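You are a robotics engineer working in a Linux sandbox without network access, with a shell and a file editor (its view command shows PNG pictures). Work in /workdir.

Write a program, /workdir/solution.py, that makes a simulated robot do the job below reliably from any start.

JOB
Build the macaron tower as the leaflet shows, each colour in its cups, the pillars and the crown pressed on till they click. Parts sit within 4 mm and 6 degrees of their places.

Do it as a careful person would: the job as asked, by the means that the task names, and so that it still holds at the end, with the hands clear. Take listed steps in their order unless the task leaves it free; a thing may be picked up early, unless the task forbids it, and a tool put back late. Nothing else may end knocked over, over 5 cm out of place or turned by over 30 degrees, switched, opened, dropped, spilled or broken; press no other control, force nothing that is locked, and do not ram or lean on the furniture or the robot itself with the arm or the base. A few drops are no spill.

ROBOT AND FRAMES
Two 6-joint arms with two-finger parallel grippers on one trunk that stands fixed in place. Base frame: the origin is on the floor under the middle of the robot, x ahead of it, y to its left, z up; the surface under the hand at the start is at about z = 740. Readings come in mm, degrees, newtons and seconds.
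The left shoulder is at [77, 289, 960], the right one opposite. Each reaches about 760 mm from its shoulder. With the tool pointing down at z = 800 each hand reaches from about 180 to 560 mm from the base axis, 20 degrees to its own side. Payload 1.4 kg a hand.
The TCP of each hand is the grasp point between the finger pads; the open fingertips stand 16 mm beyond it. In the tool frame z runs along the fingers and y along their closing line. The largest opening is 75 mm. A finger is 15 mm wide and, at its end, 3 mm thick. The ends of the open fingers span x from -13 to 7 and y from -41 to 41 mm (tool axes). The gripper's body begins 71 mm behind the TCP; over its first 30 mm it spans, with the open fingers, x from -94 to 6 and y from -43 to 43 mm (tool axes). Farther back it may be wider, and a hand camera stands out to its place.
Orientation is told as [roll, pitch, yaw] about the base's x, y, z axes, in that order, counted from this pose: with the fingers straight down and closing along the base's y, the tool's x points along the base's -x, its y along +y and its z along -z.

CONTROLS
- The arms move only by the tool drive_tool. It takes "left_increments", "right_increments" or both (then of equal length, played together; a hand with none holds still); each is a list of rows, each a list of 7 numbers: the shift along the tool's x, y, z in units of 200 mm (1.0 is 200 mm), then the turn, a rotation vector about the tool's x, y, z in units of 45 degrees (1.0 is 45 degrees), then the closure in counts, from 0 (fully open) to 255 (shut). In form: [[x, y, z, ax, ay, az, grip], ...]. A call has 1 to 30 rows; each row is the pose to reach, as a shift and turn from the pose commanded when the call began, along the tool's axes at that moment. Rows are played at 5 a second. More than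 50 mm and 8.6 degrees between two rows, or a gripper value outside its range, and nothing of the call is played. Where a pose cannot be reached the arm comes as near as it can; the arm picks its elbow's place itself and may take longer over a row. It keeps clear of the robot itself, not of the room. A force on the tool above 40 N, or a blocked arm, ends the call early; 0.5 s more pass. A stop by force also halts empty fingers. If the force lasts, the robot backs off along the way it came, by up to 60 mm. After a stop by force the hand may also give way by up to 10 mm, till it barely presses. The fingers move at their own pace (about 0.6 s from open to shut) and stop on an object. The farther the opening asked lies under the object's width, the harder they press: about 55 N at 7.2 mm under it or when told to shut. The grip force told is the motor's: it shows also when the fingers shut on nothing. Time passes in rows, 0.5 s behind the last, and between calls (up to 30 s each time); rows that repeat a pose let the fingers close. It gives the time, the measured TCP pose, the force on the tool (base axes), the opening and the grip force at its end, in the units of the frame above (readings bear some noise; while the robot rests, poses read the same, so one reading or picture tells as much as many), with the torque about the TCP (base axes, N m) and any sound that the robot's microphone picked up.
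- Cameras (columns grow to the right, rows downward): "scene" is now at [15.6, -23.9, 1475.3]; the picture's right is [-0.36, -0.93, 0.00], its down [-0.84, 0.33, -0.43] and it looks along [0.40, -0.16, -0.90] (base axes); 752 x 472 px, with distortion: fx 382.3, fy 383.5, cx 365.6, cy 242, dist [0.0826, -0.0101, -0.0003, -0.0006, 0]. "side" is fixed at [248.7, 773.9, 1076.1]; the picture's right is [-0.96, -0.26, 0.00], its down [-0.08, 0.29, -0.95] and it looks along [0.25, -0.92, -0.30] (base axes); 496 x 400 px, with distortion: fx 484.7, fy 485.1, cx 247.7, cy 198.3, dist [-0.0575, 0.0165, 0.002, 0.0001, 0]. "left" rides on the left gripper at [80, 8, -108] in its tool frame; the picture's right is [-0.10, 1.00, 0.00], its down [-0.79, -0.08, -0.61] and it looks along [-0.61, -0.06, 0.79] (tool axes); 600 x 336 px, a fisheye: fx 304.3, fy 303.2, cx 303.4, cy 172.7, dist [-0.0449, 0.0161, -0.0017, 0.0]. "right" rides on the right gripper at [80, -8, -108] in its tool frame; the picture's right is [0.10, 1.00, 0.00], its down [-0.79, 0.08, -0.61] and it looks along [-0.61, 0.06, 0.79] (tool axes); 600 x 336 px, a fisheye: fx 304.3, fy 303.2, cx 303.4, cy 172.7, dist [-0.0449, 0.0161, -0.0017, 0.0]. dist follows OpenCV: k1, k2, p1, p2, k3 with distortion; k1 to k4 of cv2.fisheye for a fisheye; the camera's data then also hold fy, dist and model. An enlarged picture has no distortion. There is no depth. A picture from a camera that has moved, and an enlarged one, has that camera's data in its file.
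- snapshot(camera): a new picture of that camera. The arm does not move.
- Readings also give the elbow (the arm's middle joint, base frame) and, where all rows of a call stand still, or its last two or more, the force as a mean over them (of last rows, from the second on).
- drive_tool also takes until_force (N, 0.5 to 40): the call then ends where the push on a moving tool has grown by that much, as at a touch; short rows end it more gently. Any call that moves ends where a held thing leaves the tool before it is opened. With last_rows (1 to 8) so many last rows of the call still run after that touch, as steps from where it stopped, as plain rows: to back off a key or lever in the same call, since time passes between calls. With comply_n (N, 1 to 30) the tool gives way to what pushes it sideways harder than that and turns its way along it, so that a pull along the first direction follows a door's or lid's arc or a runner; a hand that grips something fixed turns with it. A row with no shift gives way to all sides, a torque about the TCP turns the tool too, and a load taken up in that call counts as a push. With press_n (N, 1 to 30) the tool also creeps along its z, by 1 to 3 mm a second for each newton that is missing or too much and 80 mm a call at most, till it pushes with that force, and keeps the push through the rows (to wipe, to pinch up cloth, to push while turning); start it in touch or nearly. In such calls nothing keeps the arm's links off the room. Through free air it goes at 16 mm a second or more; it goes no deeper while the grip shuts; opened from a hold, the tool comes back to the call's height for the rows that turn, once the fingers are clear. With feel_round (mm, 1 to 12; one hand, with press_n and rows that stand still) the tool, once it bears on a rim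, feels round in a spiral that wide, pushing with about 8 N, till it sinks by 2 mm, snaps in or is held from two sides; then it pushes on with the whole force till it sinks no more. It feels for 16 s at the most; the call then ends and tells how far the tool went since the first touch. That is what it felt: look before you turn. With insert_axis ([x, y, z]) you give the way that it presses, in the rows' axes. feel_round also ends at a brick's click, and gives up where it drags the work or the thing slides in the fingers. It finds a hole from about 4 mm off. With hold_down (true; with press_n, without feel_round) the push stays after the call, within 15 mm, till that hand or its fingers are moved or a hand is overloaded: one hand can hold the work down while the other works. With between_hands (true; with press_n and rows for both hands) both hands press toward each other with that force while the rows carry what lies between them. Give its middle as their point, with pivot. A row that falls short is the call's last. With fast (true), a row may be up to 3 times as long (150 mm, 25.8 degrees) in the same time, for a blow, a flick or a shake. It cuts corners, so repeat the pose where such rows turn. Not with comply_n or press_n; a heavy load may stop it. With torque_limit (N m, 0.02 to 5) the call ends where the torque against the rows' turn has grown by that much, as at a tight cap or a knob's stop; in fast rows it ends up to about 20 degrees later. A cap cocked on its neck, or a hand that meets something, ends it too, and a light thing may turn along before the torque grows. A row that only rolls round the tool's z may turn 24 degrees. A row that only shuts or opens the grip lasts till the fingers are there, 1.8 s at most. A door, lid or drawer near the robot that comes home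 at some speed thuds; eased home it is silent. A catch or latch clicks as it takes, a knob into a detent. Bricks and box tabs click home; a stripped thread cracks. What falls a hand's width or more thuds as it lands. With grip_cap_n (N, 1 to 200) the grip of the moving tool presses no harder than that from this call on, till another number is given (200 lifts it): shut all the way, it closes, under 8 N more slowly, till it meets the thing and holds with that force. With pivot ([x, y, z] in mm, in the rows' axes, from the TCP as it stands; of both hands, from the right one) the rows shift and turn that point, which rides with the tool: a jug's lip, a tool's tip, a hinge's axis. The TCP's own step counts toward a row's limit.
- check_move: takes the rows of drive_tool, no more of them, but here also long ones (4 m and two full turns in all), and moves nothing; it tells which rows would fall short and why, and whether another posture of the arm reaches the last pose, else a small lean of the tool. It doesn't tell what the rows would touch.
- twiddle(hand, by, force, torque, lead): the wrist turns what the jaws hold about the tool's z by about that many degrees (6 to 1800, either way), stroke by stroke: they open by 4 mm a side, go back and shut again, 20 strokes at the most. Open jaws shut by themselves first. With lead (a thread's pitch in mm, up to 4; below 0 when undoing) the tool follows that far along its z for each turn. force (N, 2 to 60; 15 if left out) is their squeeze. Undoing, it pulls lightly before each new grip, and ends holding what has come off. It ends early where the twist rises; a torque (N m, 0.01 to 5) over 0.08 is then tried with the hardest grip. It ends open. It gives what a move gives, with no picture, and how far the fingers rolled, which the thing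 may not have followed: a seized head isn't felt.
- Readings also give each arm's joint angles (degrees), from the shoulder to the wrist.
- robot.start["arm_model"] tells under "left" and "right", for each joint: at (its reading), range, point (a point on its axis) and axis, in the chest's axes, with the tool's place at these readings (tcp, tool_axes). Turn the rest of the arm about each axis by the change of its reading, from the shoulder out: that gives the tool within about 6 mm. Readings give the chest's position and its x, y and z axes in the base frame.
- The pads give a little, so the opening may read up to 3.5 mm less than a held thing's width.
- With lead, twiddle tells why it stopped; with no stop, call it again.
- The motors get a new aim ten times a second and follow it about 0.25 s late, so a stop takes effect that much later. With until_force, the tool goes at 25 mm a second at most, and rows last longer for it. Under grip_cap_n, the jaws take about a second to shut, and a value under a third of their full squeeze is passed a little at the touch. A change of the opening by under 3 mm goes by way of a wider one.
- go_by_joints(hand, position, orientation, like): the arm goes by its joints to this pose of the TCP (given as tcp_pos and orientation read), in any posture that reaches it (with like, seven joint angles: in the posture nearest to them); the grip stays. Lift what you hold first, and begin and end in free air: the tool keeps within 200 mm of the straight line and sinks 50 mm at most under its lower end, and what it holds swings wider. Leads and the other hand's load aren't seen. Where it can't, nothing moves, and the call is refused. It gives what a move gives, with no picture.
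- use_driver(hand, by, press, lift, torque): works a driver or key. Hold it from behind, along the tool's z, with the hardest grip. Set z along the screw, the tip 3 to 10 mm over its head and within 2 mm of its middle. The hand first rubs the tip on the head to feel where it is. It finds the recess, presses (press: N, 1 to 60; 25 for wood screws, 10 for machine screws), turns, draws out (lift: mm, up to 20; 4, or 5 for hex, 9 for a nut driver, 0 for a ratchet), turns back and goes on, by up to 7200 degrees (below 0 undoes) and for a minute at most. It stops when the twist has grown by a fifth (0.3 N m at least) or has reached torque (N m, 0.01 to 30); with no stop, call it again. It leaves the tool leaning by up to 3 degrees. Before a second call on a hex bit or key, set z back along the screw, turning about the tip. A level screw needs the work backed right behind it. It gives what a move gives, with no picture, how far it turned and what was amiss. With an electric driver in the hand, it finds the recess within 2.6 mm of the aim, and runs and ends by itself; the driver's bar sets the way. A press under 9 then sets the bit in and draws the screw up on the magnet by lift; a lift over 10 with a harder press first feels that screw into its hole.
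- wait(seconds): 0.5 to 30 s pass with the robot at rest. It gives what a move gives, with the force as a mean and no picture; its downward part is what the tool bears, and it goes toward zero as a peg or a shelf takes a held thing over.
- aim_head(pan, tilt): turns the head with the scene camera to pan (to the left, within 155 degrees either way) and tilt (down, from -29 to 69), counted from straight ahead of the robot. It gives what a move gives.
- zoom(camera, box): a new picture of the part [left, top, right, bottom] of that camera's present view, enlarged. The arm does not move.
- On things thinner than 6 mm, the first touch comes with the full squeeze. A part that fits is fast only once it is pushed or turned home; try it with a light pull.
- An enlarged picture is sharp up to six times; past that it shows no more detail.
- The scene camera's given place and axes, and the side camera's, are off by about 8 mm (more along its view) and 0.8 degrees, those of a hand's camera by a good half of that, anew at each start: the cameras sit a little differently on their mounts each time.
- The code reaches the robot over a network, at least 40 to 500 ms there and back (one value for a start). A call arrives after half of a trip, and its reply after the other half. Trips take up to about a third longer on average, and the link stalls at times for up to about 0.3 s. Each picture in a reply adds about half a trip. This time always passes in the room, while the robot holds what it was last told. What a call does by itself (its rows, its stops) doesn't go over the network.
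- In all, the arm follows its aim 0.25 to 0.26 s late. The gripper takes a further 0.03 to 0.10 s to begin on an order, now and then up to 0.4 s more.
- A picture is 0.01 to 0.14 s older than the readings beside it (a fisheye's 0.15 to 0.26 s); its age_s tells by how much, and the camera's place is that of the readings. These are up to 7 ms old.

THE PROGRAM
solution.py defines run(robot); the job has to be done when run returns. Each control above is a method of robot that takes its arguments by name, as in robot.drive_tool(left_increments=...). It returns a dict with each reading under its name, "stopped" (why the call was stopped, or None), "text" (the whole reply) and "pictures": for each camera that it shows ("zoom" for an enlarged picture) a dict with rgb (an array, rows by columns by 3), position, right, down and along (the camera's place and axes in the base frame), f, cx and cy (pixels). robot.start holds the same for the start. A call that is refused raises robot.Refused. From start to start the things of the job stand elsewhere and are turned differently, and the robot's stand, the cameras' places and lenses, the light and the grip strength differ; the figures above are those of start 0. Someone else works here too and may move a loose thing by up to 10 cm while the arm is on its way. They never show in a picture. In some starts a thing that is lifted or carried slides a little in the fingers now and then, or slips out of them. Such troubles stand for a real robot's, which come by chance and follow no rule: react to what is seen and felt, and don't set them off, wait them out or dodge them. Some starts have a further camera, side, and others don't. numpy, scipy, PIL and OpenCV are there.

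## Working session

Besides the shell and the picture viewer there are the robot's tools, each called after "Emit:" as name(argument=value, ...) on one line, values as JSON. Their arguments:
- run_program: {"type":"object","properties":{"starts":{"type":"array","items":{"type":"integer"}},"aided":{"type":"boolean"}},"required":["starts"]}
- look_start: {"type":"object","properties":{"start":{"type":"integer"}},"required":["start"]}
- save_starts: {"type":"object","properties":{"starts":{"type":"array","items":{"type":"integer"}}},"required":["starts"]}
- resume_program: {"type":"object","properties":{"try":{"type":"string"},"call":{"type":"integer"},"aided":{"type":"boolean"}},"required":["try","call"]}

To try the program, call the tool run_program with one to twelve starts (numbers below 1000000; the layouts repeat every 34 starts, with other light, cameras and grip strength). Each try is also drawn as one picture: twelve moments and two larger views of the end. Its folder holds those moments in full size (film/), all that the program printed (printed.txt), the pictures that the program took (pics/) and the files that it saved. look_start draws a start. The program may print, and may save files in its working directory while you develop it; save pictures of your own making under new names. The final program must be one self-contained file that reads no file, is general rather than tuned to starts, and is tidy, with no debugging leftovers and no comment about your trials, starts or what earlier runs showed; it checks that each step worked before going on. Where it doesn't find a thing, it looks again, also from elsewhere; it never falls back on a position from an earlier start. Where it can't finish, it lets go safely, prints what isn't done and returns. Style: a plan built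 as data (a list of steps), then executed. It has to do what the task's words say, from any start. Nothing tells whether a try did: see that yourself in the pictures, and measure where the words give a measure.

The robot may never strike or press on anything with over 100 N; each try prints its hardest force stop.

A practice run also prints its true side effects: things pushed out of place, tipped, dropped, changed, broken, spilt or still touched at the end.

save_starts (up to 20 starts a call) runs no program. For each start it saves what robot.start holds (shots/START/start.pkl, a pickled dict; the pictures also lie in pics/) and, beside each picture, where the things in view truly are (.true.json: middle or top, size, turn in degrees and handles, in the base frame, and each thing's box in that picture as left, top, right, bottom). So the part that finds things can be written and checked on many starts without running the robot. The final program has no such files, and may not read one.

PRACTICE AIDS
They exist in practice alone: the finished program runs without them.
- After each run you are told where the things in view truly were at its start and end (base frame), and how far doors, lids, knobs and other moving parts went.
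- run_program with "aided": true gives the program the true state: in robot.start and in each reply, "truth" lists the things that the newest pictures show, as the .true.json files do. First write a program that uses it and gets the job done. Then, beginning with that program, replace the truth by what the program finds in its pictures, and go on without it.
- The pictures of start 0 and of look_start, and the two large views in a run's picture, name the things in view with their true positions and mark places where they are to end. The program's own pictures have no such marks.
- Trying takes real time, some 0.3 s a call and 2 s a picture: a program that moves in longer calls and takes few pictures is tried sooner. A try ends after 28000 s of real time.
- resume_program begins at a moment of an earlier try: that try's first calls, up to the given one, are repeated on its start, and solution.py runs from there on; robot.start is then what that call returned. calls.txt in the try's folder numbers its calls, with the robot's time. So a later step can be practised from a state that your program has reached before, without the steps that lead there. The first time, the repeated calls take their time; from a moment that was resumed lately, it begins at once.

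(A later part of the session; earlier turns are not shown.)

```bash
cd /workdir; ls; wc -l src/*.py; cat build.sh; cat src/10_head.py src/20_geom.py
```

```text
__pycache__
bak
build.sh
dev
pics
runs
shots
solution.py
src
start0
   90 src/10_head.py
  182 src/20_geom.py
  324 src/30_view.py
  340 src/40_room.py
  272 src/50_hand.py
  159 src/60_survey.py
  148 src/70_grasp.py
  240 src/80_build.py
 1755 total
#!/bin/sh
# usage: build.sh [dev/tail.py]
cd /workdir
if [ -n "$1" ]; then cat src/*.py dev/wrap.py "$1" > solution.py; else cat src/*.py > solution.py; fi
python3 -m py_compile solution.py && wc -l solution.py
"""Builds the macaron tower that the leaflet shows.

Each hand camera is calibrated against its own fingers, and each arm against the tower's base. Things are
found by colour and then located by fitting their outlines. The right hand builds; whatever lies beyond its
easy reach is first brought nearer. Lengths are in mm and angles in degrees.
"""
import functools
import itertools
import re
from collections import Counter
from dataclasses import dataclass

import cv2
import numpy as np
from scipy.linalg import block_diag
from scipy.ndimage import distance_transform_edt, map_coordinates
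from scipy.optimize import least_squares
from scipy.spatial.transform import Rotation

# ---------------------------------------------------------------------------------------------- the job

# The leaflet's steps. A cup's angle is counted round the tower, as in the leaflet's view from above.
PLAN = [
    ("fill", "pink", "base", 0), ("fill", "yellow", "base", 60), ("fill", "pink", "base", 120),
    ("fill", "yellow", "base", 180), ("fill", "pink", "base", 240), ("fill", "yellow", "base", 300),
    ("press", "long pillar", "base"),
    ("stack", "large tier", "long pillar"),
    ("fill", "green", "large tier", 45), ("fill", "brown", "large tier", 135),
    ("fill", "green", "large tier", 225), ("fill", "brown", "large tier", 315),
    ("press", "short pillar", "large tier"),
    ("stack", "small tier", "short pillar"),
    ("fill", "purple", "small tier", 30), ("fill", "purple", "small tier", 150),
    ("fill", "purple", "small tier", 270),
    ("press", "crown", "small tier"),
    ("fill", "blue", "crown", 0),
]

TABLE = 740.0
STAND_FRONT, STAND_TOP, STAND_HALF_WIDTH, MAST_RADIUS = 155.0, 852.0, 435.0, 60.0
UP = np.array([0.0, 0.0, 1.0])


@dataclass(frozen=True)
class Shape:
    """A round part. Its origin is the middle of its underside; a solid is a list of (radius, height)."""
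    colour: str
    solids: tuple
    cups: tuple = ()
    cup_circle: float = 0.0
    floor: float = 0.0        # the height of the cups' floors
    seat: float = 0.0         # the height at which the tower's next part sits

    @property
    def radius(self):
        return max(r for solid in self.solids for r, _ in solid)

    @property
    def height(self):
        return max(z for solid in self.solids for _, z in solid)


def cylinder(radius, low, high, bevel=0.7):
    return (radius, low), (radius, high - bevel), (radius - bevel, high)


def pillar(body):
    return Shape("gold", (cylinder(12.7, 0, body), cylinder(7.7, body, body + 22, 1.2),
                          cylinder(5.7, body + 22, body + 35.7, 1.2)), seat=body)


CUP_INNER, CUP_LIP, CUP_OUTER, CUP_HEIGHT = 17.3, 22.5, 23.7, 5.0
RING = cylinder(CUP_OUTER, 0, CUP_HEIGHT)
MACARON = ((10, 0), (17, 2), (19.8, 4.5), (20.8, 8), (20.8, 18), (19.8, 21.5), (17, 24), (10, 26))
FLAVOURS = ("pink", "yellow", "green", "brown", "purple", "blue")
SHAPES = {
    "base": Shape("white", (((97.6, 0),) + cylinder(99, 2, 18, 2), cylinder(15.5, 18, 30), cylinder(5.6, 30, 44, 1.2)),
                  (0, 60, 120, 180, 240, 300), 68.0, 18.0, 30.0),
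    "large tier": Shape("white", (cylinder(80, 0, 5), cylinder(15, 5, 22)), (45, 135, 225, 315), 52.0, 5.0, 22.0),
    "small tier": Shape("white", (cylinder(70, 0, 5), cylinder(15, 5, 22)), (30, 150, 270), 42.0, 5.0, 22.0),
    "long pillar": pillar(52.5),
    "short pillar": pillar(38),
    "crown": Shape("gold", (cylinder(12.7, 0, 36), cylinder(24.1, 36, 43)), (0,), 0.0, 38.0),
    **{flavour: Shape(flavour, (MACARON,)) for flavour in FLAVOURS},
}


class Trouble(Exception):
    """A step did not come off."""


# ---------------------------------------------------------------------------------------------- geometry

def turn(vector):
    """The rotation matrix of a rotation vector."""
    return Rotation.from_rotvec(vector, degrees=True).as_matrix()


def turn_of(matrix):
    return Rotation.from_matrix(matrix).as_rotvec(degrees=True)


def about_x(angle):
    c, s = np.cos(np.radians(angle)), np.sin(np.radians(angle))
    return np.array([[1, 0, 0], [0, c, -s], [0, s, c]])


def about_y(angle):
    c, s = np.cos(np.radians(angle)), np.sin(np.radians(angle))
    return np.array([[c, 0, s], [0, 1, 0], [-s, 0, c]])


def about_z(angle):
    c, s = np.cos(np.radians(angle)), np.sin(np.radians(angle))
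    return np.array([[c, -s, 0], [s, c, 0], [0, 0, 1]])


def unit(vectors):
    return vectors / (np.linalg.norm(vectors, axis=-1, keepdims=True) + 1e-12)


def heading(vector):
    return np.degrees(np.arctan2(vector[1], vector[0]))


def toward(angle):
    return about_z(angle)[:, 0]


def wrap(angle, period=360):
    return (angle + period / 2) % period - period / 2


def flat_distance(a, b):
    return float(np.hypot(a[0] - b[0], a[1] - b[1]))


def circle(count):
    angles = np.linspace(0, 2 * np.pi, count, endpoint=False)
    return np.stack([np.cos(angles), np.sin(angles), 0 * angles], -1)


class Pose:
    """A place p and axes R (as columns)."""

    def __init__(self, p, R=None):
        self.p = np.array(p, float)
        self.R = np.eye(3) if R is None else R

    def __matmul__(self, other):
        return Pose(self.at(other.p), self.R @ other.R)

    def at(self, points):
        return np.asarray(points, float) @ self.R.T + self.p

    def local(self, points):
        return (np.asarray(points, float) - self.p) @ self.R

    def inverse(self):
        return Pose(-self.p @ self.R, self.R.T)

    def shifted(self, shift):
        return Pose(self.p + shift, self.R)

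    def nudged(self, change):
        return Pose(self.p + change[:3], turn(change[3:6]) @ self.R)

    def change_to(self, other):
        return np.r_[other.p - self.p, turn_of(other.R @ self.R.T)]

    @property
    def yaw(self):
        return heading(self.R[:, 0])

    @property
    def tilt(self):
        return np.degrees(np.arccos(np.clip(self.R[2, 2], -1, 1)))


def upright(pose):
    return Pose(pose.p, about_z(pose.yaw))


# ---------------------------------------------------------------------------------------------- the arms' joints

TOOL_DOWN = np.diag([-1.0, 1.0, -1.0])
SIDE = {"left": -1, "right": 1}
SHOULDER = {"left": np.array([60.0, 300.0, 960.0]), "right": np.array([60.0, -300.0, 960.0])}
UPPER_ARM, FOREARM, WRIST = 264.0, np.array([245.0, 0.0, 60.0]), 74.0
WRIST_TO_TCP = np.array([44.0, 0.0, 166.3])
JOINT_RANGE = np.array([[-148, 173], [-88, 118], [2, 175], [-88, 88], [2, 178], [-118, 118]])


def tool_axes(bearing, pitch, roll=0.0):
    """The fingers point down, are swung out by pitch toward the bearing, and rolled about their own length."""
    return about_z(bearing) @ about_y(-pitch) @ about_z(roll) @ TOOL_DOWN


def chain(hand, q):
    """The tool's pose and the places of shoulder, elbow, forearm's end and wrist at the joint angles q."""
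    side = SIDE[hand]
    plane = about_z(side * q[0])
    shoulder = SHOULDER[hand] + 20 * plane[:, 0]
    elbow = shoulder + UPPER_ARM * (plane @ about_y(q[1]))[:, 2]
    knuckle = elbow + plane @ about_y(q[1] + q[2] - 90) @ FOREARM
    axes = plane @ about_y(q[1] + q[2] + q[3] - 180)
    wrist = knuckle - WRIST * axes[:, 2]
    tool = axes @ about_x(-side * (q[4] - 90)) @ about_z(-side * q[5]) @ TOOL_DOWN
    return Pose(wrist + tool @ WRIST_TO_TCP, tool), (shoulder, elbow, knuckle, wrist), axes


def forward(hand, q):
    return chain(hand, q)[0]


def inverse(hand, pose):
    """The joint angles for a pose, elbow up; None where it is too far."""
    side = SIDE[hand]
    wrist = pose.at(-WRIST_TO_TCP) - SHOULDER[hand]
    bearing = heading(wrist)
    m = about_z(-bearing) @ pose.R @ TOOL_DOWN
    pitch = np.arctan2(m[0, 2], m[2, 2])
    swing, spin = np.degrees([np.arcsin(-m[1, 2]), np.arctan2(m[1, 0], m[1, 1])])
    out, up = np.hypot(wrist[0], wrist[1]) - 20 + WRIST * np.sin(pitch), wrist[2] + WRIST * np.cos(pitch)
    span, fore = np.hypot(out, up), np.linalg.norm(FOREARM)
    if not 60 < span < UPPER_ARM + fore:
        return None
    lift = np.arctan2(out, up) - np.arccos((UPPER_ARM ** 2 + span ** 2 - fore ** 2) / (2 * UPPER_ARM * span))
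    bend = (np.pi - np.arccos((UPPER_ARM ** 2 + fore ** 2 - span ** 2) / (2 * UPPER_ARM * fore))
            + np.arctan2(FOREARM[2], FOREARM[0]))
    lift, bend, pitch = np.degrees([lift, bend, pitch])
    return np.array([side * bearing, lift, bend, pitch + 180 - lift - bend, 90 - side * swing, -side * spin])


def gravity_arms(hand, q):
    """How hard the arm's weight turns each joint; about 1 at full stretch."""
    tool, joints, axes = chain(hand, q)
    middles = np.vstack([(np.array(joints[:-1]) + joints[1:]) / 2, tool.at([-44, 0, -110])])
    masses = np.array([1.4, 1.2, 0.7, 0.8])
    moments = np.array([masses[k:] @ (middles[k:] - joint) for k, joint in enumerate(joints)])
    torques = moments[:, [1, 0, 2]] * [-1, 1, 0]
    return np.r_[0, torques[:3] @ axes[:, 1] / [1500, 650, 130], -SIDE[hand] * torques[3] @ axes[:, 0] / 45, 0]


def gripper_spheres(opening):
    """Spheres (x, y, z, radius) that cover the gripper and its camera, in tool axes."""
    front = [(7, 0, 16), (7, 3, 16), (7, 0, 8), (7, 4.5, 8), (7, 0, 0), (7, 6, 0), (7, 7, -8), (7, 0, -16),
             (7, 10, -16), (7, 13, -24), (7, 0, -32), (7, 17, -32), (7, 27, -46), (7, 0, -48), (7, 28, -62)]
    back = [(-1, 3, 16), (-8, 0, 16), (-8, 3, 16), (-15, 2, 8), (-22, 3, 0), (-22, 7, -12), (-30, 3, -9),
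            (-38, 4, -18), (-25, 14, -32), (-47, 5, -27), (-57, 6, -36), (-35, 24, -52), (-75, 10, -46),
            (-65, 24, -54), (-94, 0, -52), (-94, 22, -54)]
    finger = np.c_[np.array(front + back) + [0, opening / 2, 0], np.zeros(len(front + back))]
    finger[:, 3] = np.clip(-0.08 * finger[:, 2], 0, 4)
    palm = [(x, y, -86, 20) for x in (-78, -44, -10) for y in (-28, 0, 28)]
    barrel = [(-44, 0, z, 35) for z in (-115, -145, -175)]
    rod = [(x, 0, -119, 8) for x in (0, 15, 30, 45, 60)]
    return np.vstack([finger, finger * [1, -1, 1, 1], palm, barrel, rod])


def arm_spheres(hand, q, tool_spheres):
    """Spheres that cover the tool, the links from the elbow on, and the shoulder with the upper arm."""
    tool, (shoulder, elbow, knuckle, wrist), axes = chain(hand, q)
    links = np.vstack([np.c_[np.linspace(elbow, knuckle, 6), np.full(6, 55)], np.r_[(knuckle + wrist) / 2, 45],
                       np.r_[wrist + 50 * axes[:, 0], 40], np.r_[wrist + 78 * axes[:, 0], 40]])
    root = np.vstack([np.r_[SHOULDER[hand] - 40 * UP, 60], np.c_[np.linspace(shoulder, elbow, 7)[:4], [62, 55, 50, 50]]])
    return np.c_[tool.at(tool_spheres[:, :3]), tool_spheres[:, 3]], links, root


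def apart(spheres, others):
    """Each sphere's distance from the nearest of the others."""
    return (np.linalg.norm(spheres[:, None, :3] - others[:, :3], axis=-1) - others[:, 3]).min(1) - spheres[:, 3]
```

```bash
cd /workdir; cat src/30_view.py src/40_room.py
```

```text
# ---------------------------------------------------------------------------------------------- pictures

# Tints as (log red/green, log blue/green), with the table's own tint as the point of reference.
TINT = {name: np.array(tint) for name, tint in {
    "table": (-0.15, 0.10), "white": (0.03, -0.08), "gold": (0.25, -0.83), "pink": (0.50, 0.12),
    "yellow": (0.14, -0.84), "green": (-0.22, -0.56), "brown": (0.35, -0.31), "purple": (0.25, 0.37),
    "blue": (-0.42, 0.21)}.items()}
GOLDEN = {"gold", "yellow", "brown"}


def finger_outline(opening):
    """The two fingers' outlines as the hand camera sees them, in tool axes."""
    one = np.array([(7, 16.0, -32), (7, 12.7, -24), (7, 9.3, -16), (7, 6.8, -8), (7, 5.5, 0), (7, 4.15, 8),
                    (7, 2.85, 15), (7, 2.4, 16), (7, 0, 16), (-2.5, 0, 16), (-6.2, 0, 13), (-10.9, 0, 8),
                    (-17.7, 0, 0), (-24.7, 0, -10), (-30.9, 0, -20), (-37.3, 0, -30)]) + [0, opening / 2, 0]
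    return one, one * [1, -1, 1]


def tints(rgb):
    logs = np.log(rgb + 4)
    return np.stack([logs[..., 0] - logs[..., 1], logs[..., 2] - logs[..., 1]], -1)


class View:
    """A hand camera's picture, with the camera's calibrated pose."""

    def __init__(self, picture, hand):
        self.hand, self.joints, self.opening = hand, hand.joints, hand.opening
        self.place()
        self.focal = np.array([picture["f"], picture.get("fy", picture["f"])])
        self.centre = np.array([picture["cx"], picture["cy"]])
        self.bend = picture["dist"] if picture.get("model") == "fisheye" else None
        self.rgb = cv2.GaussianBlur(picture["rgb"].astype(np.float32), (0, 0), 0.8)
        self.shape = self.rgb.shape[:2]
        self.hand_mask = self.mask_hand()

    @property
    def value(self):
        return self.rgb.max(-1)

    def place(self):
        self.tool = self.hand.pose_at(self.joints)
        self.camera = self.tool @ self.hand.mount

    def fisheye_gain(self, angle):
        return 1 + sum(k * angle ** (2 * i + 2) for i, k in enumerate(self.bend))

    def project(self, points, camera=None):
        local = (camera or self.camera).local(points)
        if self.bend is None:
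            return local[..., :2] / np.maximum(local[..., 2:], 1.0) * self.focal + self.centre
        off = np.hypot(local[..., 0], local[..., 1]) + 1e-9
        angle = np.minimum(np.arctan2(off, local[..., 2]), 1.6)
        return local[..., :2] * (angle * self.fisheye_gain(angle) / off)[..., None] * self.focal + self.centre

    def rays(self, pixels):
        xy = (np.asarray(pixels, float) - self.centre) / self.focal
        if self.bend is None:
            return unit(np.concatenate([xy, np.ones_like(xy[..., :1])], -1)) @ self.camera.R.T
        angle = bent = np.linalg.norm(xy, axis=-1, keepdims=True) + 1e-9
        for _ in range(5):
            angle = bent / self.fisheye_gain(angle)
        return np.concatenate([xy * np.sin(angle) / bent, np.cos(angle)], -1) @ self.camera.R.T

    def on_level(self, pixels, z):
        rays = self.rays(pixels)
        return self.camera.p + rays * (z - self.camera.p[2]) / np.minimum(rays[..., 2:], -1e-3)

    def shows(self, point):
        column, row = self.project(point)
        return (0 < column < self.shape[1] and 0 < row < self.shape[0]
                and flat_distance(point, self.camera.p) < 2.2 * (self.camera.p[2] - point[2])
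                and self.hand.room.is_in_sight(self.camera.p, point))

    def scale(self, point):
        """Pixels for each mm at a point."""
        across = unit(np.cross(point - self.camera.p, self.camera.R[:, 1]))
        return float(np.linalg.norm(self.project(point + across) - self.project(point)))

    def sample(self, image, pixels, outside=0.0):
        return map_coordinates(image, [pixels[..., 1], pixels[..., 0]], order=1, cval=outside, output=float)

    def measure(self, colour, rgb):
        """Two measures of a colour. The likeness is 1 on that colour, 0 on white or on the table and less on other
        colours. The strength grows in step with the colour's share of a pixel, so it is true to edges."""
        origin = TINT["table" if colour in ("blue", "white") else "white"]
        span = np.linalg.norm(TINT[colour] - origin)
        way, origin = (TINT[colour] - origin) / span, origin + self.hand.cast
        offset = tints(rgb) - origin
        aside = np.maximum(np.abs(offset @ [way[1], -way[0]]) - 0.2 * span, 0)
        likeness = np.maximum(np.minimum(offset @ way, span) - aside, -0.5 * span) / span
        return likeness, ((rgb[..., ::2] + 4) * np.exp(-origin) - rgb[..., 1:2] - 4) @ way

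    def likeness(self, colour):
        return self.measure(colour, self.rgb)[0].astype(np.float32)

    def mask_hand(self):
        mask, margin = np.zeros(self.shape, np.uint8), self.focal[0] / 110
        for side, outline in zip((1, -1), finger_outline(self.opening)):
            root = np.array([(-48, 0, -45), (-60, 0, -60), (7, 0, -60), (7, 30, -60), (7, 27, -46)])
            root = (root + [0, self.opening / 2, 0]) * [1, side, 1]
            self.paint(mask, [self.project(self.tool.at(np.vstack([outline, root])))], margin)
        palm = [(7, y, -56) for y in np.linspace(-62, 62, 9)] + [(30, y, -100) for y in np.linspace(62, -62, 9)]
        self.paint(mask, [self.project(self.tool.at(palm))], margin)
        mask[self.value < 10] = 1
        return mask

    def paint(self, mask, borders, margin=0.0, value=1):
        """Marks the area between the borders, and a margin of so many pixels round it."""
        borders = [np.round(np.clip(border, -4000, 4000)).astype(np.int32) for border in borders]
        cv2.fillPoly(mask, borders, value)
        if margin > 0.5:
            cv2.polylines(mask, borders, True, value, 2 * round(margin))

    def far_to_near(self, pieces):
        """The pieces in an order in which each may cover those before it."""
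        plates = sorted((piece for piece in pieces if piece.is_plate), key=lambda plate: -plate.radius)

        def key(piece):
            foot = next((plate for plate in plates if flat_distance(plate.pose.p, piece.pose.p) < plate.radius), piece)
            return -flat_distance(self.camera.p, foot.pose.p), piece.level, -flat_distance(self.camera.p, piece.pose.p)

        return sorted(pieces, key=key)

    def hidden(self, scene=(), piece=None):
        """Where a piece of a scene cannot be made out: behind the hand or other pieces, or before its like."""
        mask, in_front = np.zeros(self.shape, np.uint8), piece is None
        for other in scene:
            if other is piece:
                in_front = True
            elif in_front or other.colour == piece.colour or {other.colour, piece.colour} <= GOLDEN:
                doubt = 0.5 if other.solid is RING or piece and np.array_equal(other.pose.p, piece.pose.p) else 1.5
                self.paint(mask, other.borders(self), doubt * self.focal[0] / np.linalg.norm(other.pose.p - self.camera.p))
            else:
                self.paint(mask, other.borders(self), 0, 0)
        return mask | self.hand_mask


# ---------------------------------------------------------------------------------------------- outlines

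@functools.lru_cache(maxsize=None)
def cloud(solid):
    ring = circle(96 if solid[0][0] > 50 else 48)
    return np.vstack([ring * radius + UP * z for radius, z in solid])


class Piece:
    """One solid of a part, or the ring of one of its cups."""

    def __init__(self, colour, solid, pose, level):
        self.colour, self.solid, self.pose, self.level = colour, solid, pose, level
        self.points, self.radius, self.drawn = pose.at(cloud(solid)), max(r for r, _ in solid), None
        self.is_plate = self.radius > 50

    def moved(self, motion):
        return Piece(self.colour, self.solid, motion @ self.pose, self.level)

    def hole(self, view):
        """The edge of what shows through a ring, and the ring's outward directions there."""
        eye, ways = self.pose.local(view.camera.p), circle(32)
        steep = ways @ eye - CUP_INNER > eye[2] * (CUP_LIP - CUP_INNER) / CUP_HEIGHT
        return self.pose.at(np.where(steep[:, None], ways * CUP_LIP + UP * CUP_HEIGHT, ways * CUP_INNER)), ways

    def borders(self, view):
        if self.drawn is None:
            self.drawn = [cv2.convexHull(view.project(self.points).astype(np.float32))[:, 0]]
            if self.solid is RING:
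                self.drawn.append(view.project(self.hole(view)[0]))
        return self.drawn

    def edges(self, view):
        """Points along its edges, and the edges' outward normals in the picture."""
        count = 36 if self.solid is RING else 96 if self.is_plate else 72 if self.solid is MACARON else 48
        points, normals = silhouette(view, self.points, count)
        if self.solid is not RING:
            return points, normals
        inner, ways = self.hole(view)
        tangents = unit(view.project(inner + np.cross(UP, ways) @ self.pose.R.T) - view.project(inner))
        return np.vstack([points, inner]), np.vstack([normals, tangents[:, ::-1] * [1, -1]])


def pieces_of(name, pose):
    shape, level = SHAPES[name], pose.p[2]
    pieces = [Piece("gold" if solid[0][0] < 10 else shape.colour, solid, pose, level + solid[0][1])
              for solid in shape.solids]
    if shape.colour == "white":
        pieces += [Piece("gold", RING, pose @ Pose(middle), level + 0.5) for middle in cup_places(name)]
    return pieces


def cup_places(name):
    shape = SHAPES[name]
    return [toward(angle) * shape.cup_circle + UP * shape.floor for angle in shape.cups]


def silhouette(view, points, count):
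    """Points along the outline of a convex cloud, and the outline's outward normals in the picture."""
    pixels = view.project(points)
    order = cv2.convexHull(pixels.astype(np.float32), returnPoints=False)[:, 0]
    order = np.r_[order, order[0]]
    length = np.r_[0, np.cumsum(np.linalg.norm(np.diff(pixels[order], axis=0), axis=1))]
    at = np.linspace(0, length[-1], count, endpoint=False)

    def along(values, where):
        return np.stack([np.interp(where % (length[-1] + 1e-9), length, v) for v in values[order].T], -1)

    step = length[-1] / count / 3
    tangents = unit(along(pixels, at + step) - along(pixels, at - step))
    normals = tangents[:, ::-1] * [1, -1]
    if np.sum(normals * (along(pixels, at) - pixels.mean(0))) < 0:
        normals = -normals
    return along(points, at), normals


def find_edges(view, colour, pixels, normals, reach, hidden):
    """Looks along each normal for the place where the colour ends. Gives the offsets, and which can be seen
    and which were found."""
    steps = np.arange(-reach - 3, reach + 3.1, 0.5)
    line = pixels[:, None] + steps[:, None] * normals[:, None]
    like, strength = view.measure(colour, np.stack([view.sample(view.rgb[..., k], line) for k in range(3)], -1))
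    blocked = view.sample(hidden, line, 1.0) > 0
    slope = strength[:, 3:-5] - strength[:, 5:-3]
    usable = (like[:, :-8] > 0.3) & (like[:, :-8] - like[:, 8:] > 0.25) & ~blocked[:, 4:-4] & ~blocked[:, 8:]
    steps = steps[4:-4]
    merit = slope / (np.abs(strength[:, :-8]) + 10) * (1 - 0.3 * (steps / steps[-1]) ** 2)
    peaks = (slope[:, 1:-1] >= slope[:, :-2]) & (slope[:, 1:-1] >= slope[:, 2:])
    usable[:, 1:-1] &= peaks
    best = np.argmax(np.where(usable, merit, -1)[:, 1:-1], axis=1) + 1
    rows = np.arange(len(best))
    before, peak, after = (slope[rows, best + k] for k in (-1, 0, 1))
    offsets = steps[best] + 0.5 * np.clip(0.5 * (before - after) / (before - 2 * peak + after - 1e-9), -1, 1)
    return offsets, ~blocked[:, blocked.shape[1] // 2], usable[rows, best]


def trace_edges(view, pieces, others, reach):
    """For each point on the pieces' edges: the point, its normal, how far off the picture has that edge, whether
    it ought to show, whether it does, and whether it is a ring's."""
    found, scene = [], view.far_to_near(pieces + others)
    for piece in pieces:
        if piece.colour != "white" or piece.is_plate:
            points, normals = piece.edges(view)
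            offsets, visible, shown = find_edges(view, piece.colour, view.project(points), normals, reach,
                                                 view.hidden(scene, piece))
            keep = shown | (piece.colour != "white")
            found.append([v[keep] for v in (points, normals, offsets, visible, shown,
                                            np.full(len(points), piece.solid is RING))])
    return [np.concatenate(values) for values in zip(*found)]


@dataclass
class Fit:
    pose: Pose
    visible: int = 0              # how many of the outline's points ought to show
    count: int = 0                # at how many of them an edge lies
    information: np.ndarray = None

    @property
    def share(self):
        return self.count / max(self.visible, self.count, 1)

    @property
    def good(self):
        return self.share > 0.6 and self.count > 14


def fit_outline(view, pieces, guess, spread, others=(), reach=5.0, axes=np.eye(3)):
    """Moves pieces that stand at a guessed pose onto the picture's edges. spread says how far the place (3) and
    the turn (3) may lie from the guess, along the given axes; the other pieces stay where they are."""
    scale, pose, fit = view.scale(guess.p), guess, Fit(guess)
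    noise = 0.5 + 0.25 * scale
    root = block_diag(axes, axes, 1) / np.maximum(np.r_[spread, 0.4], 1e-3)
    prior = root @ root.T
    for span in (reach, reach, reach / 2, 1.5, 1.2):
        motion = pose @ guess.inverse()
        moved = [piece.moved(motion) for piece in pieces]
        points, normals, offsets, visible, shown, ring = trace_edges(view, moved, list(others), max(2.0, span * scale))
        if shown.sum() < 10:
            return Fit(guess, visible.sum())
        points, normals, offsets = points[shown], normals[shown], offsets[shown]
        pixels, local = view.project(points), pose.local(points)
        slopes = np.stack([np.sum((view.project(pose.nudged(0.01 * way).at(local)) - pixels) * normals, 1) / 0.01
                           for way in np.eye(6)] + [ring[shown]], -1)
        pull = prior @ np.r_[pose.change_to(guess), 0]
        change = np.zeros(7)
        for width in (4, 2, 1, 1, 1):
            weights = 1 / (1 + ((offsets - slopes @ change) / (width * noise)) ** 2) / (2 * noise) ** 2
            information = slopes.T @ (slopes * weights[:, None])
            change = np.linalg.solve(information + prior, slopes.T @ (weights * offsets) + pull)
        pose = pose.nudged(change)
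        count = int(np.sum(np.abs(offsets - slopes @ change) < 1.6 * noise))
        information = information[:6, :6] - np.outer(information[6, :6], information[6, :6]) / (information + prior)[6, 6]
        fit = Fit(pose, visible.sum(), count, information)
    return fit


def fit_part(view, name, guess, spread, others=(), reach=5.0, axes=np.eye(3)):
    return fit_outline(view, pieces_of(name, guess), guess, spread, others, reach, axes)


def nominal_mount(hand):
< truncated lines 301-399 >
... axis=-1)

    def ground(self, point):
        return TABLE + (TRAY_FLOOR if self.tray and self.outside_tray(point) < 0 else 0)

    def gap_to_leaflet(self, points):
        if not self.leaflet:
            return np.full(len(points), np.inf)
        x, y, height = self.leaflet.local(points).T
        before = (height * LEAFLET_DEPTH - x * LEAFLET_HEIGHT) / np.hypot(LEAFLET_DEPTH, LEAFLET_HEIGHT)
        beside = np.abs(y) - LEAFLET_HALF_WIDTH if self.table else before
        return gap(beside, np.maximum(before, height - LEAFLET_HEIGHT))

    def is_in_sight(self, eye, point):
        """Whether neither the robot's stand nor the leaflet lies between an eye and a point."""
        line = np.linspace(eye, point + 10 * UP, 30)
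        return gap_to_stand(line).min() > 8 and not (self.table and self.gap_to_leaflet(line).min() < 0)

    def around(self, point, but=()):
        """The pieces of the things that stand near a point."""
        return [piece for thing in self.things if thing not in but and flat_distance(thing.pose.p, point) < 220
                for piece in thing.pieces()]

    def obstacles(self, things):
        """A function that gives each sphere's distance from the furniture and the given things."""
        cylinders = np.array([c for thing in things for c in thing.cylinders()])

        def distances(points):
            places, z = points[:, :3], points[:, 2]
            gaps = [z - self.unexplored_top, np.hypot(places[:, 0], places[:, 1]) - MAST_RADIUS, gap_to_stand(places),
                    self.gap_to_leaflet(places) - 3]
            if len(cylinders):
                across = np.hypot(places[:, :1] - cylinders[:, 0], places[:, 1:2] - cylinders[:, 1]) - cylinders[:, 2]
                gaps.append(gap(across, np.maximum(cylinders[:, 3] - z[:, None], z[:, None] - cylinders[:, 4])).min(1))
            if self.tray:
                outside = self.outside_tray(places)
                gaps += [gap(outside, z - TABLE - TRAY_FLOOR), gap(np.abs(outside + 5) - 5, z - TABLE - TRAY_RIM)]
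            if self.table:
                x, y, _ = self.table.local(places).T
                gaps += [self.table_half[0] + 15 - x, self.table_half[1] + 40 + y]
            return np.min(gaps, axis=0) - points[:, 3]

        return distances


def map_of(view, image, z):
    """An image of the view, laid out on a map of the level z; and where the view shows that level."""
    cells = np.moveaxis(np.indices(MAP_SHAPE), 0, -1) * CELL + MAP_CORNER
    points = np.concatenate([cells, np.full(MAP_SHAPE + (1,), z)], -1)
    pixels = view.project(points).astype(np.float32)
    visible = cv2.remap(cv2.dilate(view.hand_mask, np.ones((7, 7), np.uint8)), pixels, None, cv2.INTER_NEAREST, borderValue=1) == 0
    visible &= np.linalg.norm(points - view.camera.p, axis=-1) < 2.2 * (view.camera.p[2] - z)
    return cv2.remap(image, pixels, None, cv2.INTER_LINEAR) * visible, visible


def table_map(views):
    """A map of the table's level: 1 where some view shows the bare table, -1 where only something else."""
    likeness, visible = zip(*(map_of(view, view.likeness("table") * (view.value > 45), TABLE) for view in views))
    return np.where(np.max(likeness, axis=0) > 0.5, 1, -1).astype(np.float32) * np.any(visible, axis=0)


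def peaks_of(image, least, spacing):
    """Where the image is at its highest, as (row, column), the highest first."""
    peaks = np.argwhere((image == cv2.dilate(image, np.ones((2 * spacing + 1,) * 2, np.uint8))) & (image > least))
    return peaks[np.argsort(-image[tuple(peaks.T)])]


def match_pattern(chart, points, signs, yaws):
    """The level pose at which points with the given signs agree best with the map, and how well (up to 1)."""
    size = int(np.linalg.norm(points, axis=1).max() / CELL) + 2
    chart, best = cv2.GaussianBlur(chart, (0, 0), 0.8), (None, -1.0)
    for yaw in yaws:
        kernel = np.zeros((2 * size + 1,) * 2, np.float32)
        cells = np.round(points @ about_z(yaw)[:2, :2].T / CELL).astype(int) + size
        np.add.at(kernel, tuple(cells.T), signs / len(signs))
        scores = cv2.filter2D(chart, -1, kernel, borderType=cv2.BORDER_CONSTANT)
        cell = np.unravel_index(scores.argmax(), scores.shape)
        if scores[cell] > best[1]:
            best = Pose([*(np.array(cell) * CELL + MAP_CORNER), TABLE], about_z(yaw)), float(scores[cell])
    return best


def find_outline_on_table(chart, low, high, yaws, open_behind=False):
    """Finds a rectangle that covers the table, from low to high in its own axes."""
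    points = np.moveaxis(np.mgrid[low[0] - 12:high[0] + 12:2, low[1] - 12:high[1] + 12:2], 0, -1).reshape(-1, 2) + 1
    outside = np.max(np.maximum(low - points, points - high), axis=1)
    keep = (outside > -12) & (points[:, 0] < (high[0] - 12 if open_behind else np.inf))
    pose, _ = match_pattern(chart, points[keep], np.sign(outside[keep]), yaws)
    return match_pattern(chart, points[keep], np.sign(outside[keep]), pose.yaw + np.arange(-2, 2.1, 0.5))


def find_furniture(room, views):
    """Finds the table, and on it the tray and the leaflet."""
    chart = table_map(views)
    bare = cv2.morphologyEx((chart > 0).astype(np.uint8), cv2.MORPH_OPEN, np.ones((4, 4), np.uint8))
    _, labels, stats, _ = cv2.connectedComponentsWithStats(cv2.dilate(bare, np.ones((7, 7), np.uint8)))
    cells = np.argwhere((labels == 1 + stats[1:, cv2.CC_STAT_AREA].argmax()) & (bare > 0))
    middle, size, yaw = cv2.minAreaRect((cells * CELL + MAP_CORNER).astype(np.float32))
    room.table = Pose([*middle, TABLE], about_z(wrap(yaw, 90)))
    room.table_half = np.array(sorted(size)) / 2
    room.tray, tray_score = find_outline_on_table(chart, -TRAY_HALF, TRAY_HALF, np.arange(-90, 90, 4))
    room.leaflet, leaflet_score = find_outline_on_table(
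        chart, np.array([0, -LEAFLET_HALF_WIDTH]), np.array([90, LEAFLET_HALF_WIDTH]), np.arange(-32, 33, 4), True)
    return min(tray_score, leaflet_score)


# ---------------------------------------------------------------------------------------------- finding things

def plate_guesses(view, name):
    """Poses at which a plate's cups would lie on gold rings of the picture."""
    shape, cups = SHAPES[name], np.array(cup_places(name))
    radius = np.hypot(*np.mgrid[-9:10, -9:10]) * CELL
    on_ring, inside = (radius > CUP_INNER) & (radius < CUP_OUTER), radius < CUP_INNER - 4
    gold, _ = map_of(view, np.clip(view.likeness("gold"), 0, 1), TABLE + shape.floor + 2)
    scores = cv2.filter2D(gold, -1, on_ring / on_ring.sum() - inside / inside.sum())
    rings = np.array([[*(cell * CELL + MAP_CORNER), TABLE + shape.floor] for cell in peaks_of(scores, 0.22, 8)[:30]])
    chord, ranked = flat_distance(*cups[:2]), []
    for a, b in itertools.permutations(rings, 2):
        if abs(flat_distance(a, b) / chord - 1) < 0.2:
            axes = about_z(heading(b - a) - heading(cups[1] - cups[0]))
            pose = Pose((a + b) / 2 - axes @ cups[:2].mean(0), axes)
            offs = np.linalg.norm(pose.at(cups)[:, None] - rings, axis=-1)
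            matched = offs.min(1) < 18
            ranked.append((matched.sum(), pose, cups[matched], view.project(rings[offs.argmin(1)[matched]])))
    for count, pose, points, pixels in sorted(ranked, key=lambda entry: -entry[0])[:2]:
        if count >= max(2, len(cups) - 3):
            change = least_squares(lambda x: np.r_[(view.project(pose.nudged(x).at(points)) - pixels).ravel(),
                                                   x[:3] / 15, x[3:] / [2, 2, 10]], np.zeros(6)).x
            yield pose.nudged(change)


def blob_guesses(view, name, blocked):
    """Poses at which a macaron or a gold part would stand on thick patches of its colour."""
    shape = SHAPES[name]
    mask = cv2.morphologyEx((view.likeness(shape.colour) > 0.55).astype(np.uint8), cv2.MORPH_CLOSE,
                            np.ones((3, 3), np.uint8))
    depth = cv2.GaussianBlur(cv2.distanceTransform(mask * (blocked == 0), cv2.DIST_L2, 5), (0, 0), 1.5)
    heights = [16] if name in FLAVOURS else np.arange(shape.solids[0][-1][1], 15, -18)
    for (row, column), height in itertools.product(peaks_of(depth, 2.5, 5), heights):
        point = view.on_level([column, row], TABLE + height)
        if flat_distance(point, view.camera.p) < 650 and 7 < depth[row, column] / view.scale(point) < 30:
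            yield Pose([*point[:2], TABLE])


def guesses(room, view, name, but=()):
    plates = [piece for thing in room.things if thing not in but
              and thing.shape.colour == "white" and SHAPES[name].colour == "gold" for piece in thing.pieces()]
    found = plate_guesses(view, name) if SHAPES[name].colour == "white" else blob_guesses(view, name, view.hidden(plates))
    return [guess for guess in found if room.is_in_sight(view.camera.p, guess.p)]


def filled(view, name, pose, others):
    """The share of a part's visible inside that has its colour."""
    pieces = [Piece(name, MACARON[-3:], pose, pose.p[2])] if name in FLAVOURS else pieces_of(name, pose)
    mask = np.zeros(view.shape, np.uint8)
    for piece in pieces:
        view.paint(mask, piece.borders(view))
    hidden = view.hidden(view.far_to_near(pieces[:1] + others), pieces[0])
    inside = (cv2.erode(mask, np.ones((3, 3), np.uint8)) > 0) & (hidden == 0)
    return float(np.mean(view.measure(SHAPES[name].colour, view.rgb[inside])[0] > 0.4)) if inside.any() else 0.0


def test_guess(room, view, name, guess, reach, but=()):
    """Fits a part that stands near the guess. Gives the fit, and how well it agrees with the picture (up to 1)."""
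    others = room.around(guess.p, but)
    level = Pose([*guess.p[:2], room.ground(guess.p)], about_z(guess.yaw))
    fit = fit_part(view, name, level, [10, 10, 2.5, 1, 1, 8], others, reach)
    if abs(fit.pose.p[2] - level.p[2]) > 15 or not fit.count:
        return fit, 0.0
    return fit, fit.share * (fit.share if SHAPES[name].colour == "white" else filled(view, name, fit.pose, others))


def examine(room, views, name, guess, source):
    """Tests a guess in the view that it came from, then in the nearest others. Gives the pose, and a score that
    is positive where the thing is there."""
    fits, score, evidence = [], 0.0, 0.0
    for view in sorted(views, key=lambda view: (view is not source, np.linalg.norm(view.camera.p - guess.p))):
        if view.shows(guess.p) and evidence < 4:
            fit, quality = test_guess(room, view, name, guess, 6.0 if fits else 9.0)
            seen = min(fit.visible / 70, 1.0)
            score += (quality - 0.45) * seen * min(view.scale(guess.p), 1.0)
            evidence += seen
            if quality > 0.55 and seen > 0.35:
                fits.append((fit.count * view.scale(guess.p) ** 2, fit.pose))
                guess = fits[0][1]
        if not fits:
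            return guess, -1.0
    weights = [weight for weight, _ in fits]
    pose = guess.nudged(np.average([guess.change_to(pose) for _, pose in fits], axis=0, weights=weights))
    return Pose([*pose.p[:2], room.ground(pose.p)], about_z(pose.yaw)), score


def missing(room):
    """The names of the things that the plan needs and that have not been found."""
    needed = Counter(["base"] + [step[1] for step in PLAN])
    return needed - Counter(thing.name for thing in room.things)


def is_vacant(room, name, pose, but=()):
    if room.table and room.outside_table(pose.p) > 10:
        return False
    return all(flat_distance(pose.p, thing.pose.p) > thing.shape.radius + SHAPES[name].radius - 10
               for thing in room.things if thing.pose.p[2] < TABLE + 15 and thing not in but)


def find_missing(room, views):
    """Adds to the room whichever of the missing things the views show."""
    for group in (("base",), ("large tier",), ("small tier",), FLAVOURS + ("crown", "long pillar", "short pillar")):
        found = []
        for name in (name for name in group if missing(room)[name]):
            settled = []
            for view, guess in ((view, guess) for view in views for guess in guesses(room, view, name)):
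                if is_vacant(room, name, guess) and all(flat_distance(guess.p, place) > 22 for place in settled):
                    pose, score = examine(room, views, name, guess, view)
                    found.append((score, name, pose))
                    if score > 0.3:
                        settled.append(pose.p)
                    if score > 0.5 and len(group) == 1:
                        break
        for score, name, pose in sorted(found, key=lambda entry: -entry[0]):
            if score > 0.08 and missing(room)[name] and is_vacant(room, name, pose):
                room.things.append(Thing(name, pose))


def sight(room, view, thing, spread, reach=6.0):
    """The fit of a thing near where it is thought to be."""
    return fit_part(view, thing.name, thing.pose, spread, room.around(thing.pose.p, [thing]), reach)


def review(room, view):
    """Takes note of loose things near the hand that have been moved."""
    unconfirmed = [thing for thing in room.things if not thing.built and thing is not view.hand.load
                   and flat_distance(thing.pose.p, view.tool.p) < 280
                   and not (view.shows(thing.pose.p) and sight(room, view, thing, [5, 5, 2, 1, 1, 4]).good)]
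    for name in {thing.name for thing in unconfirmed}:
        for guess in guesses(room, view, name, unconfirmed):
            thing = min((thing for thing in unconfirmed if thing.name == name),
                        key=lambda thing: flat_distance(thing.pose.p, guess.p), default=None)
            if thing and flat_distance(thing.pose.p, guess.p) < 140 and is_vacant(room, name, guess, [thing]):
                fit, quality = test_guess(room, view, name, guess, 9.0, [thing])
                if quality > 0.75 and fit.count > 30 and view.scale(guess.p) > 0.8:
                    if flat_distance(thing.pose.p, fit.pose.p) > 20 or flat_distance(fit.pose.p, view.tool.p) < 40:
                        thing.pose = upright(fit.pose)
                    unconfirmed.remove(thing)


def sight_tower(room, view):
    """Corrects the tower's place, and how its top plate is turned. Tells whether the picture showed them."""
    deck, tower = room.deck, [thing for thing in room.things if thing.built]
    parts = [deck] + [thing for thing in tower if thing.shape.colour == "gold"]

    def move(motion):
        shift = motion.at(deck.pose.p) - deck.pose.p
        for thing in tower:
            thing.pose = motion @ thing.pose if deck in (thing, thing.host) else thing.pose.shifted(shift)

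    for reach in (4.0, 10.0):
        level = Pose((TABLE - room.one("base").pose.p[2]) * UP)
        fit = fit_outline(view, [piece.moved(level) for part in parts for piece in part.pieces()], level @ deck.pose,
                          [reach, reach, 2.5, 0.3, 0.3, reach], room.around(deck.pose.p, parts), reach)
        if fit.good and fit.count > 35:
            move(upright(fit.pose) @ deck.pose.inverse())
            return True
    return False
```

```bash
cd /workdir; tail -n 26 src/30_view.py; sed -n 1,80p src/40_room.py
```

```text
def nominal_mount(hand):
    side = SIDE[hand]
    along, right = unit(np.array([-0.609, 0.0605 * side, 0.791])), np.array([0.0975 * side, 0.995, 0.0])
    right = unit(right - along * (right @ along))
    return Pose([80, -8 * side, -108], np.array([right, np.cross(along, right), along]).T)


def fit_mount(view, mount):
    """The camera's true place on the hand, from where the open fingers show; and the fit's error in pixels."""
    dark = view.value < np.mean(np.percentile(view.value, [12, 70]))
    distance = np.where(dark, 0.5 - distance_transform_edt(dark), distance_transform_edt(~dark) - 0.5)
    distance = cv2.GaussianBlur(distance, (0, 0), 0.7)
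    points = np.vstack([np.linspace(a, b, 4, endpoint=False) for outline in finger_outline(view.opening)
                        for a, b in zip(outline, outline[1:])])

    def misses(change):
        return view.sample(distance, view.project(points, mount.nudged(change)), 10.0)

    grid = (np.r_[shift, 0, 0, 0] for shift in itertools.product(range(-12, 13, 3), repeat=3))
    start = min(grid, key=lambda change: np.minimum(np.abs(misses(change)), 10).sum())
    change = least_squares(lambda x: np.r_[misses(x) / 2, x[:3] / 5, x[3:] / 0.08], start,
                           loss="soft_l1", f_scale=0.5).x
    return mount.nudged(change), float(np.median(np.abs(misses(change))))


# ---------------------------------------------------------------------------------------------- the room

TRAY_HALF, TRAY_FLOOR, TRAY_RIM = np.array([180.0, 107.0]), 4.0, 13.0
LEAFLET_HALF_WIDTH, LEAFLET_DEPTH, LEAFLET_HEIGHT = 210.0, 157.0, 252.0
CELL, MAP_CORNER, MAP_SHAPE = 3.0, np.array([120.0, -950.0]), (270, 500)


@dataclass(eq=False)
class Thing:
    name: str
    pose: Pose
    host: "Thing" = None      # the part of the tower that it has been put on

    @property
    def shape(self):
        return SHAPES[self.name]

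    @property
    def built(self):
        return self.name == "base" or self.host is not None

    def pieces(self):
        return pieces_of(self.name, self.pose)

    def cylinders(self):
        """Upright cylinders (x, y, radius, bottom, top) that cover it."""
        found = []
        for solid in self.shape.solids:
            radius, ends = max(r for r, _ in solid), self.pose.at([UP * solid[0][1], UP * solid[-1][1]])
            rise = radius * np.sin(np.radians(self.pose.tilt))
            found.append([*ends.mean(0)[:2], radius + flat_distance(*ends) / 2, ends[:, 2].min() - rise,
                          ends[:, 2].max() + rise])
        return found


def gap(across, upward):
    """The distance from a solid, given the distances from its side and from its top or bottom."""
    return np.where((across > 0) & (upward > 0), np.hypot(across, upward), np.maximum(across, upward))


def gap_to_stand(points):
    return gap(np.maximum(points[:, 0] - STAND_FRONT, np.abs(points[:, 1]) - STAND_HALF_WIDTH), points[:, 2] - STAND_TOP)


class Room:
    """What is known of the things on the table, and of what the arms must not touch."""

    def __init__(self):
        self.things = []
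        self.tray = self.leaflet = self.table = self.table_half = None
        self.unexplored_top = TABLE + 110

    def all(self, name):
        return [thing for thing in self.things if thing.name == name]

    def one(self, name):
        found = self.all(name)
        if not found:
            raise Trouble(f"the {name} is not to be seen")
        return found[0]

    def loose(self, name):
        return [thing for thing in self.all(name) if not thing.built]

    @property
    def deck(self):
        """The tower's top plate."""
        return max((thing for thing in self.things if thing.built and thing.shape.colour == "white"),
                   key=lambda thing: thing.pose.p[2])

    def outside_tray(self, points):
        return np.max(np.abs(self.tray.local(points)[..., :2]) - TRAY_HALF, axis=-1)

    def outside_table(self, points):
        return np.max(np.abs(self.table.local(points)[..., :2]) - self.table_half, axis=-1)

    def ground(self, point):
        return TABLE + (TRAY_FLOOR if self.tray and self.outside_tray(point) < 0 else 0)

    def gap_to_leaflet(self, points):
```

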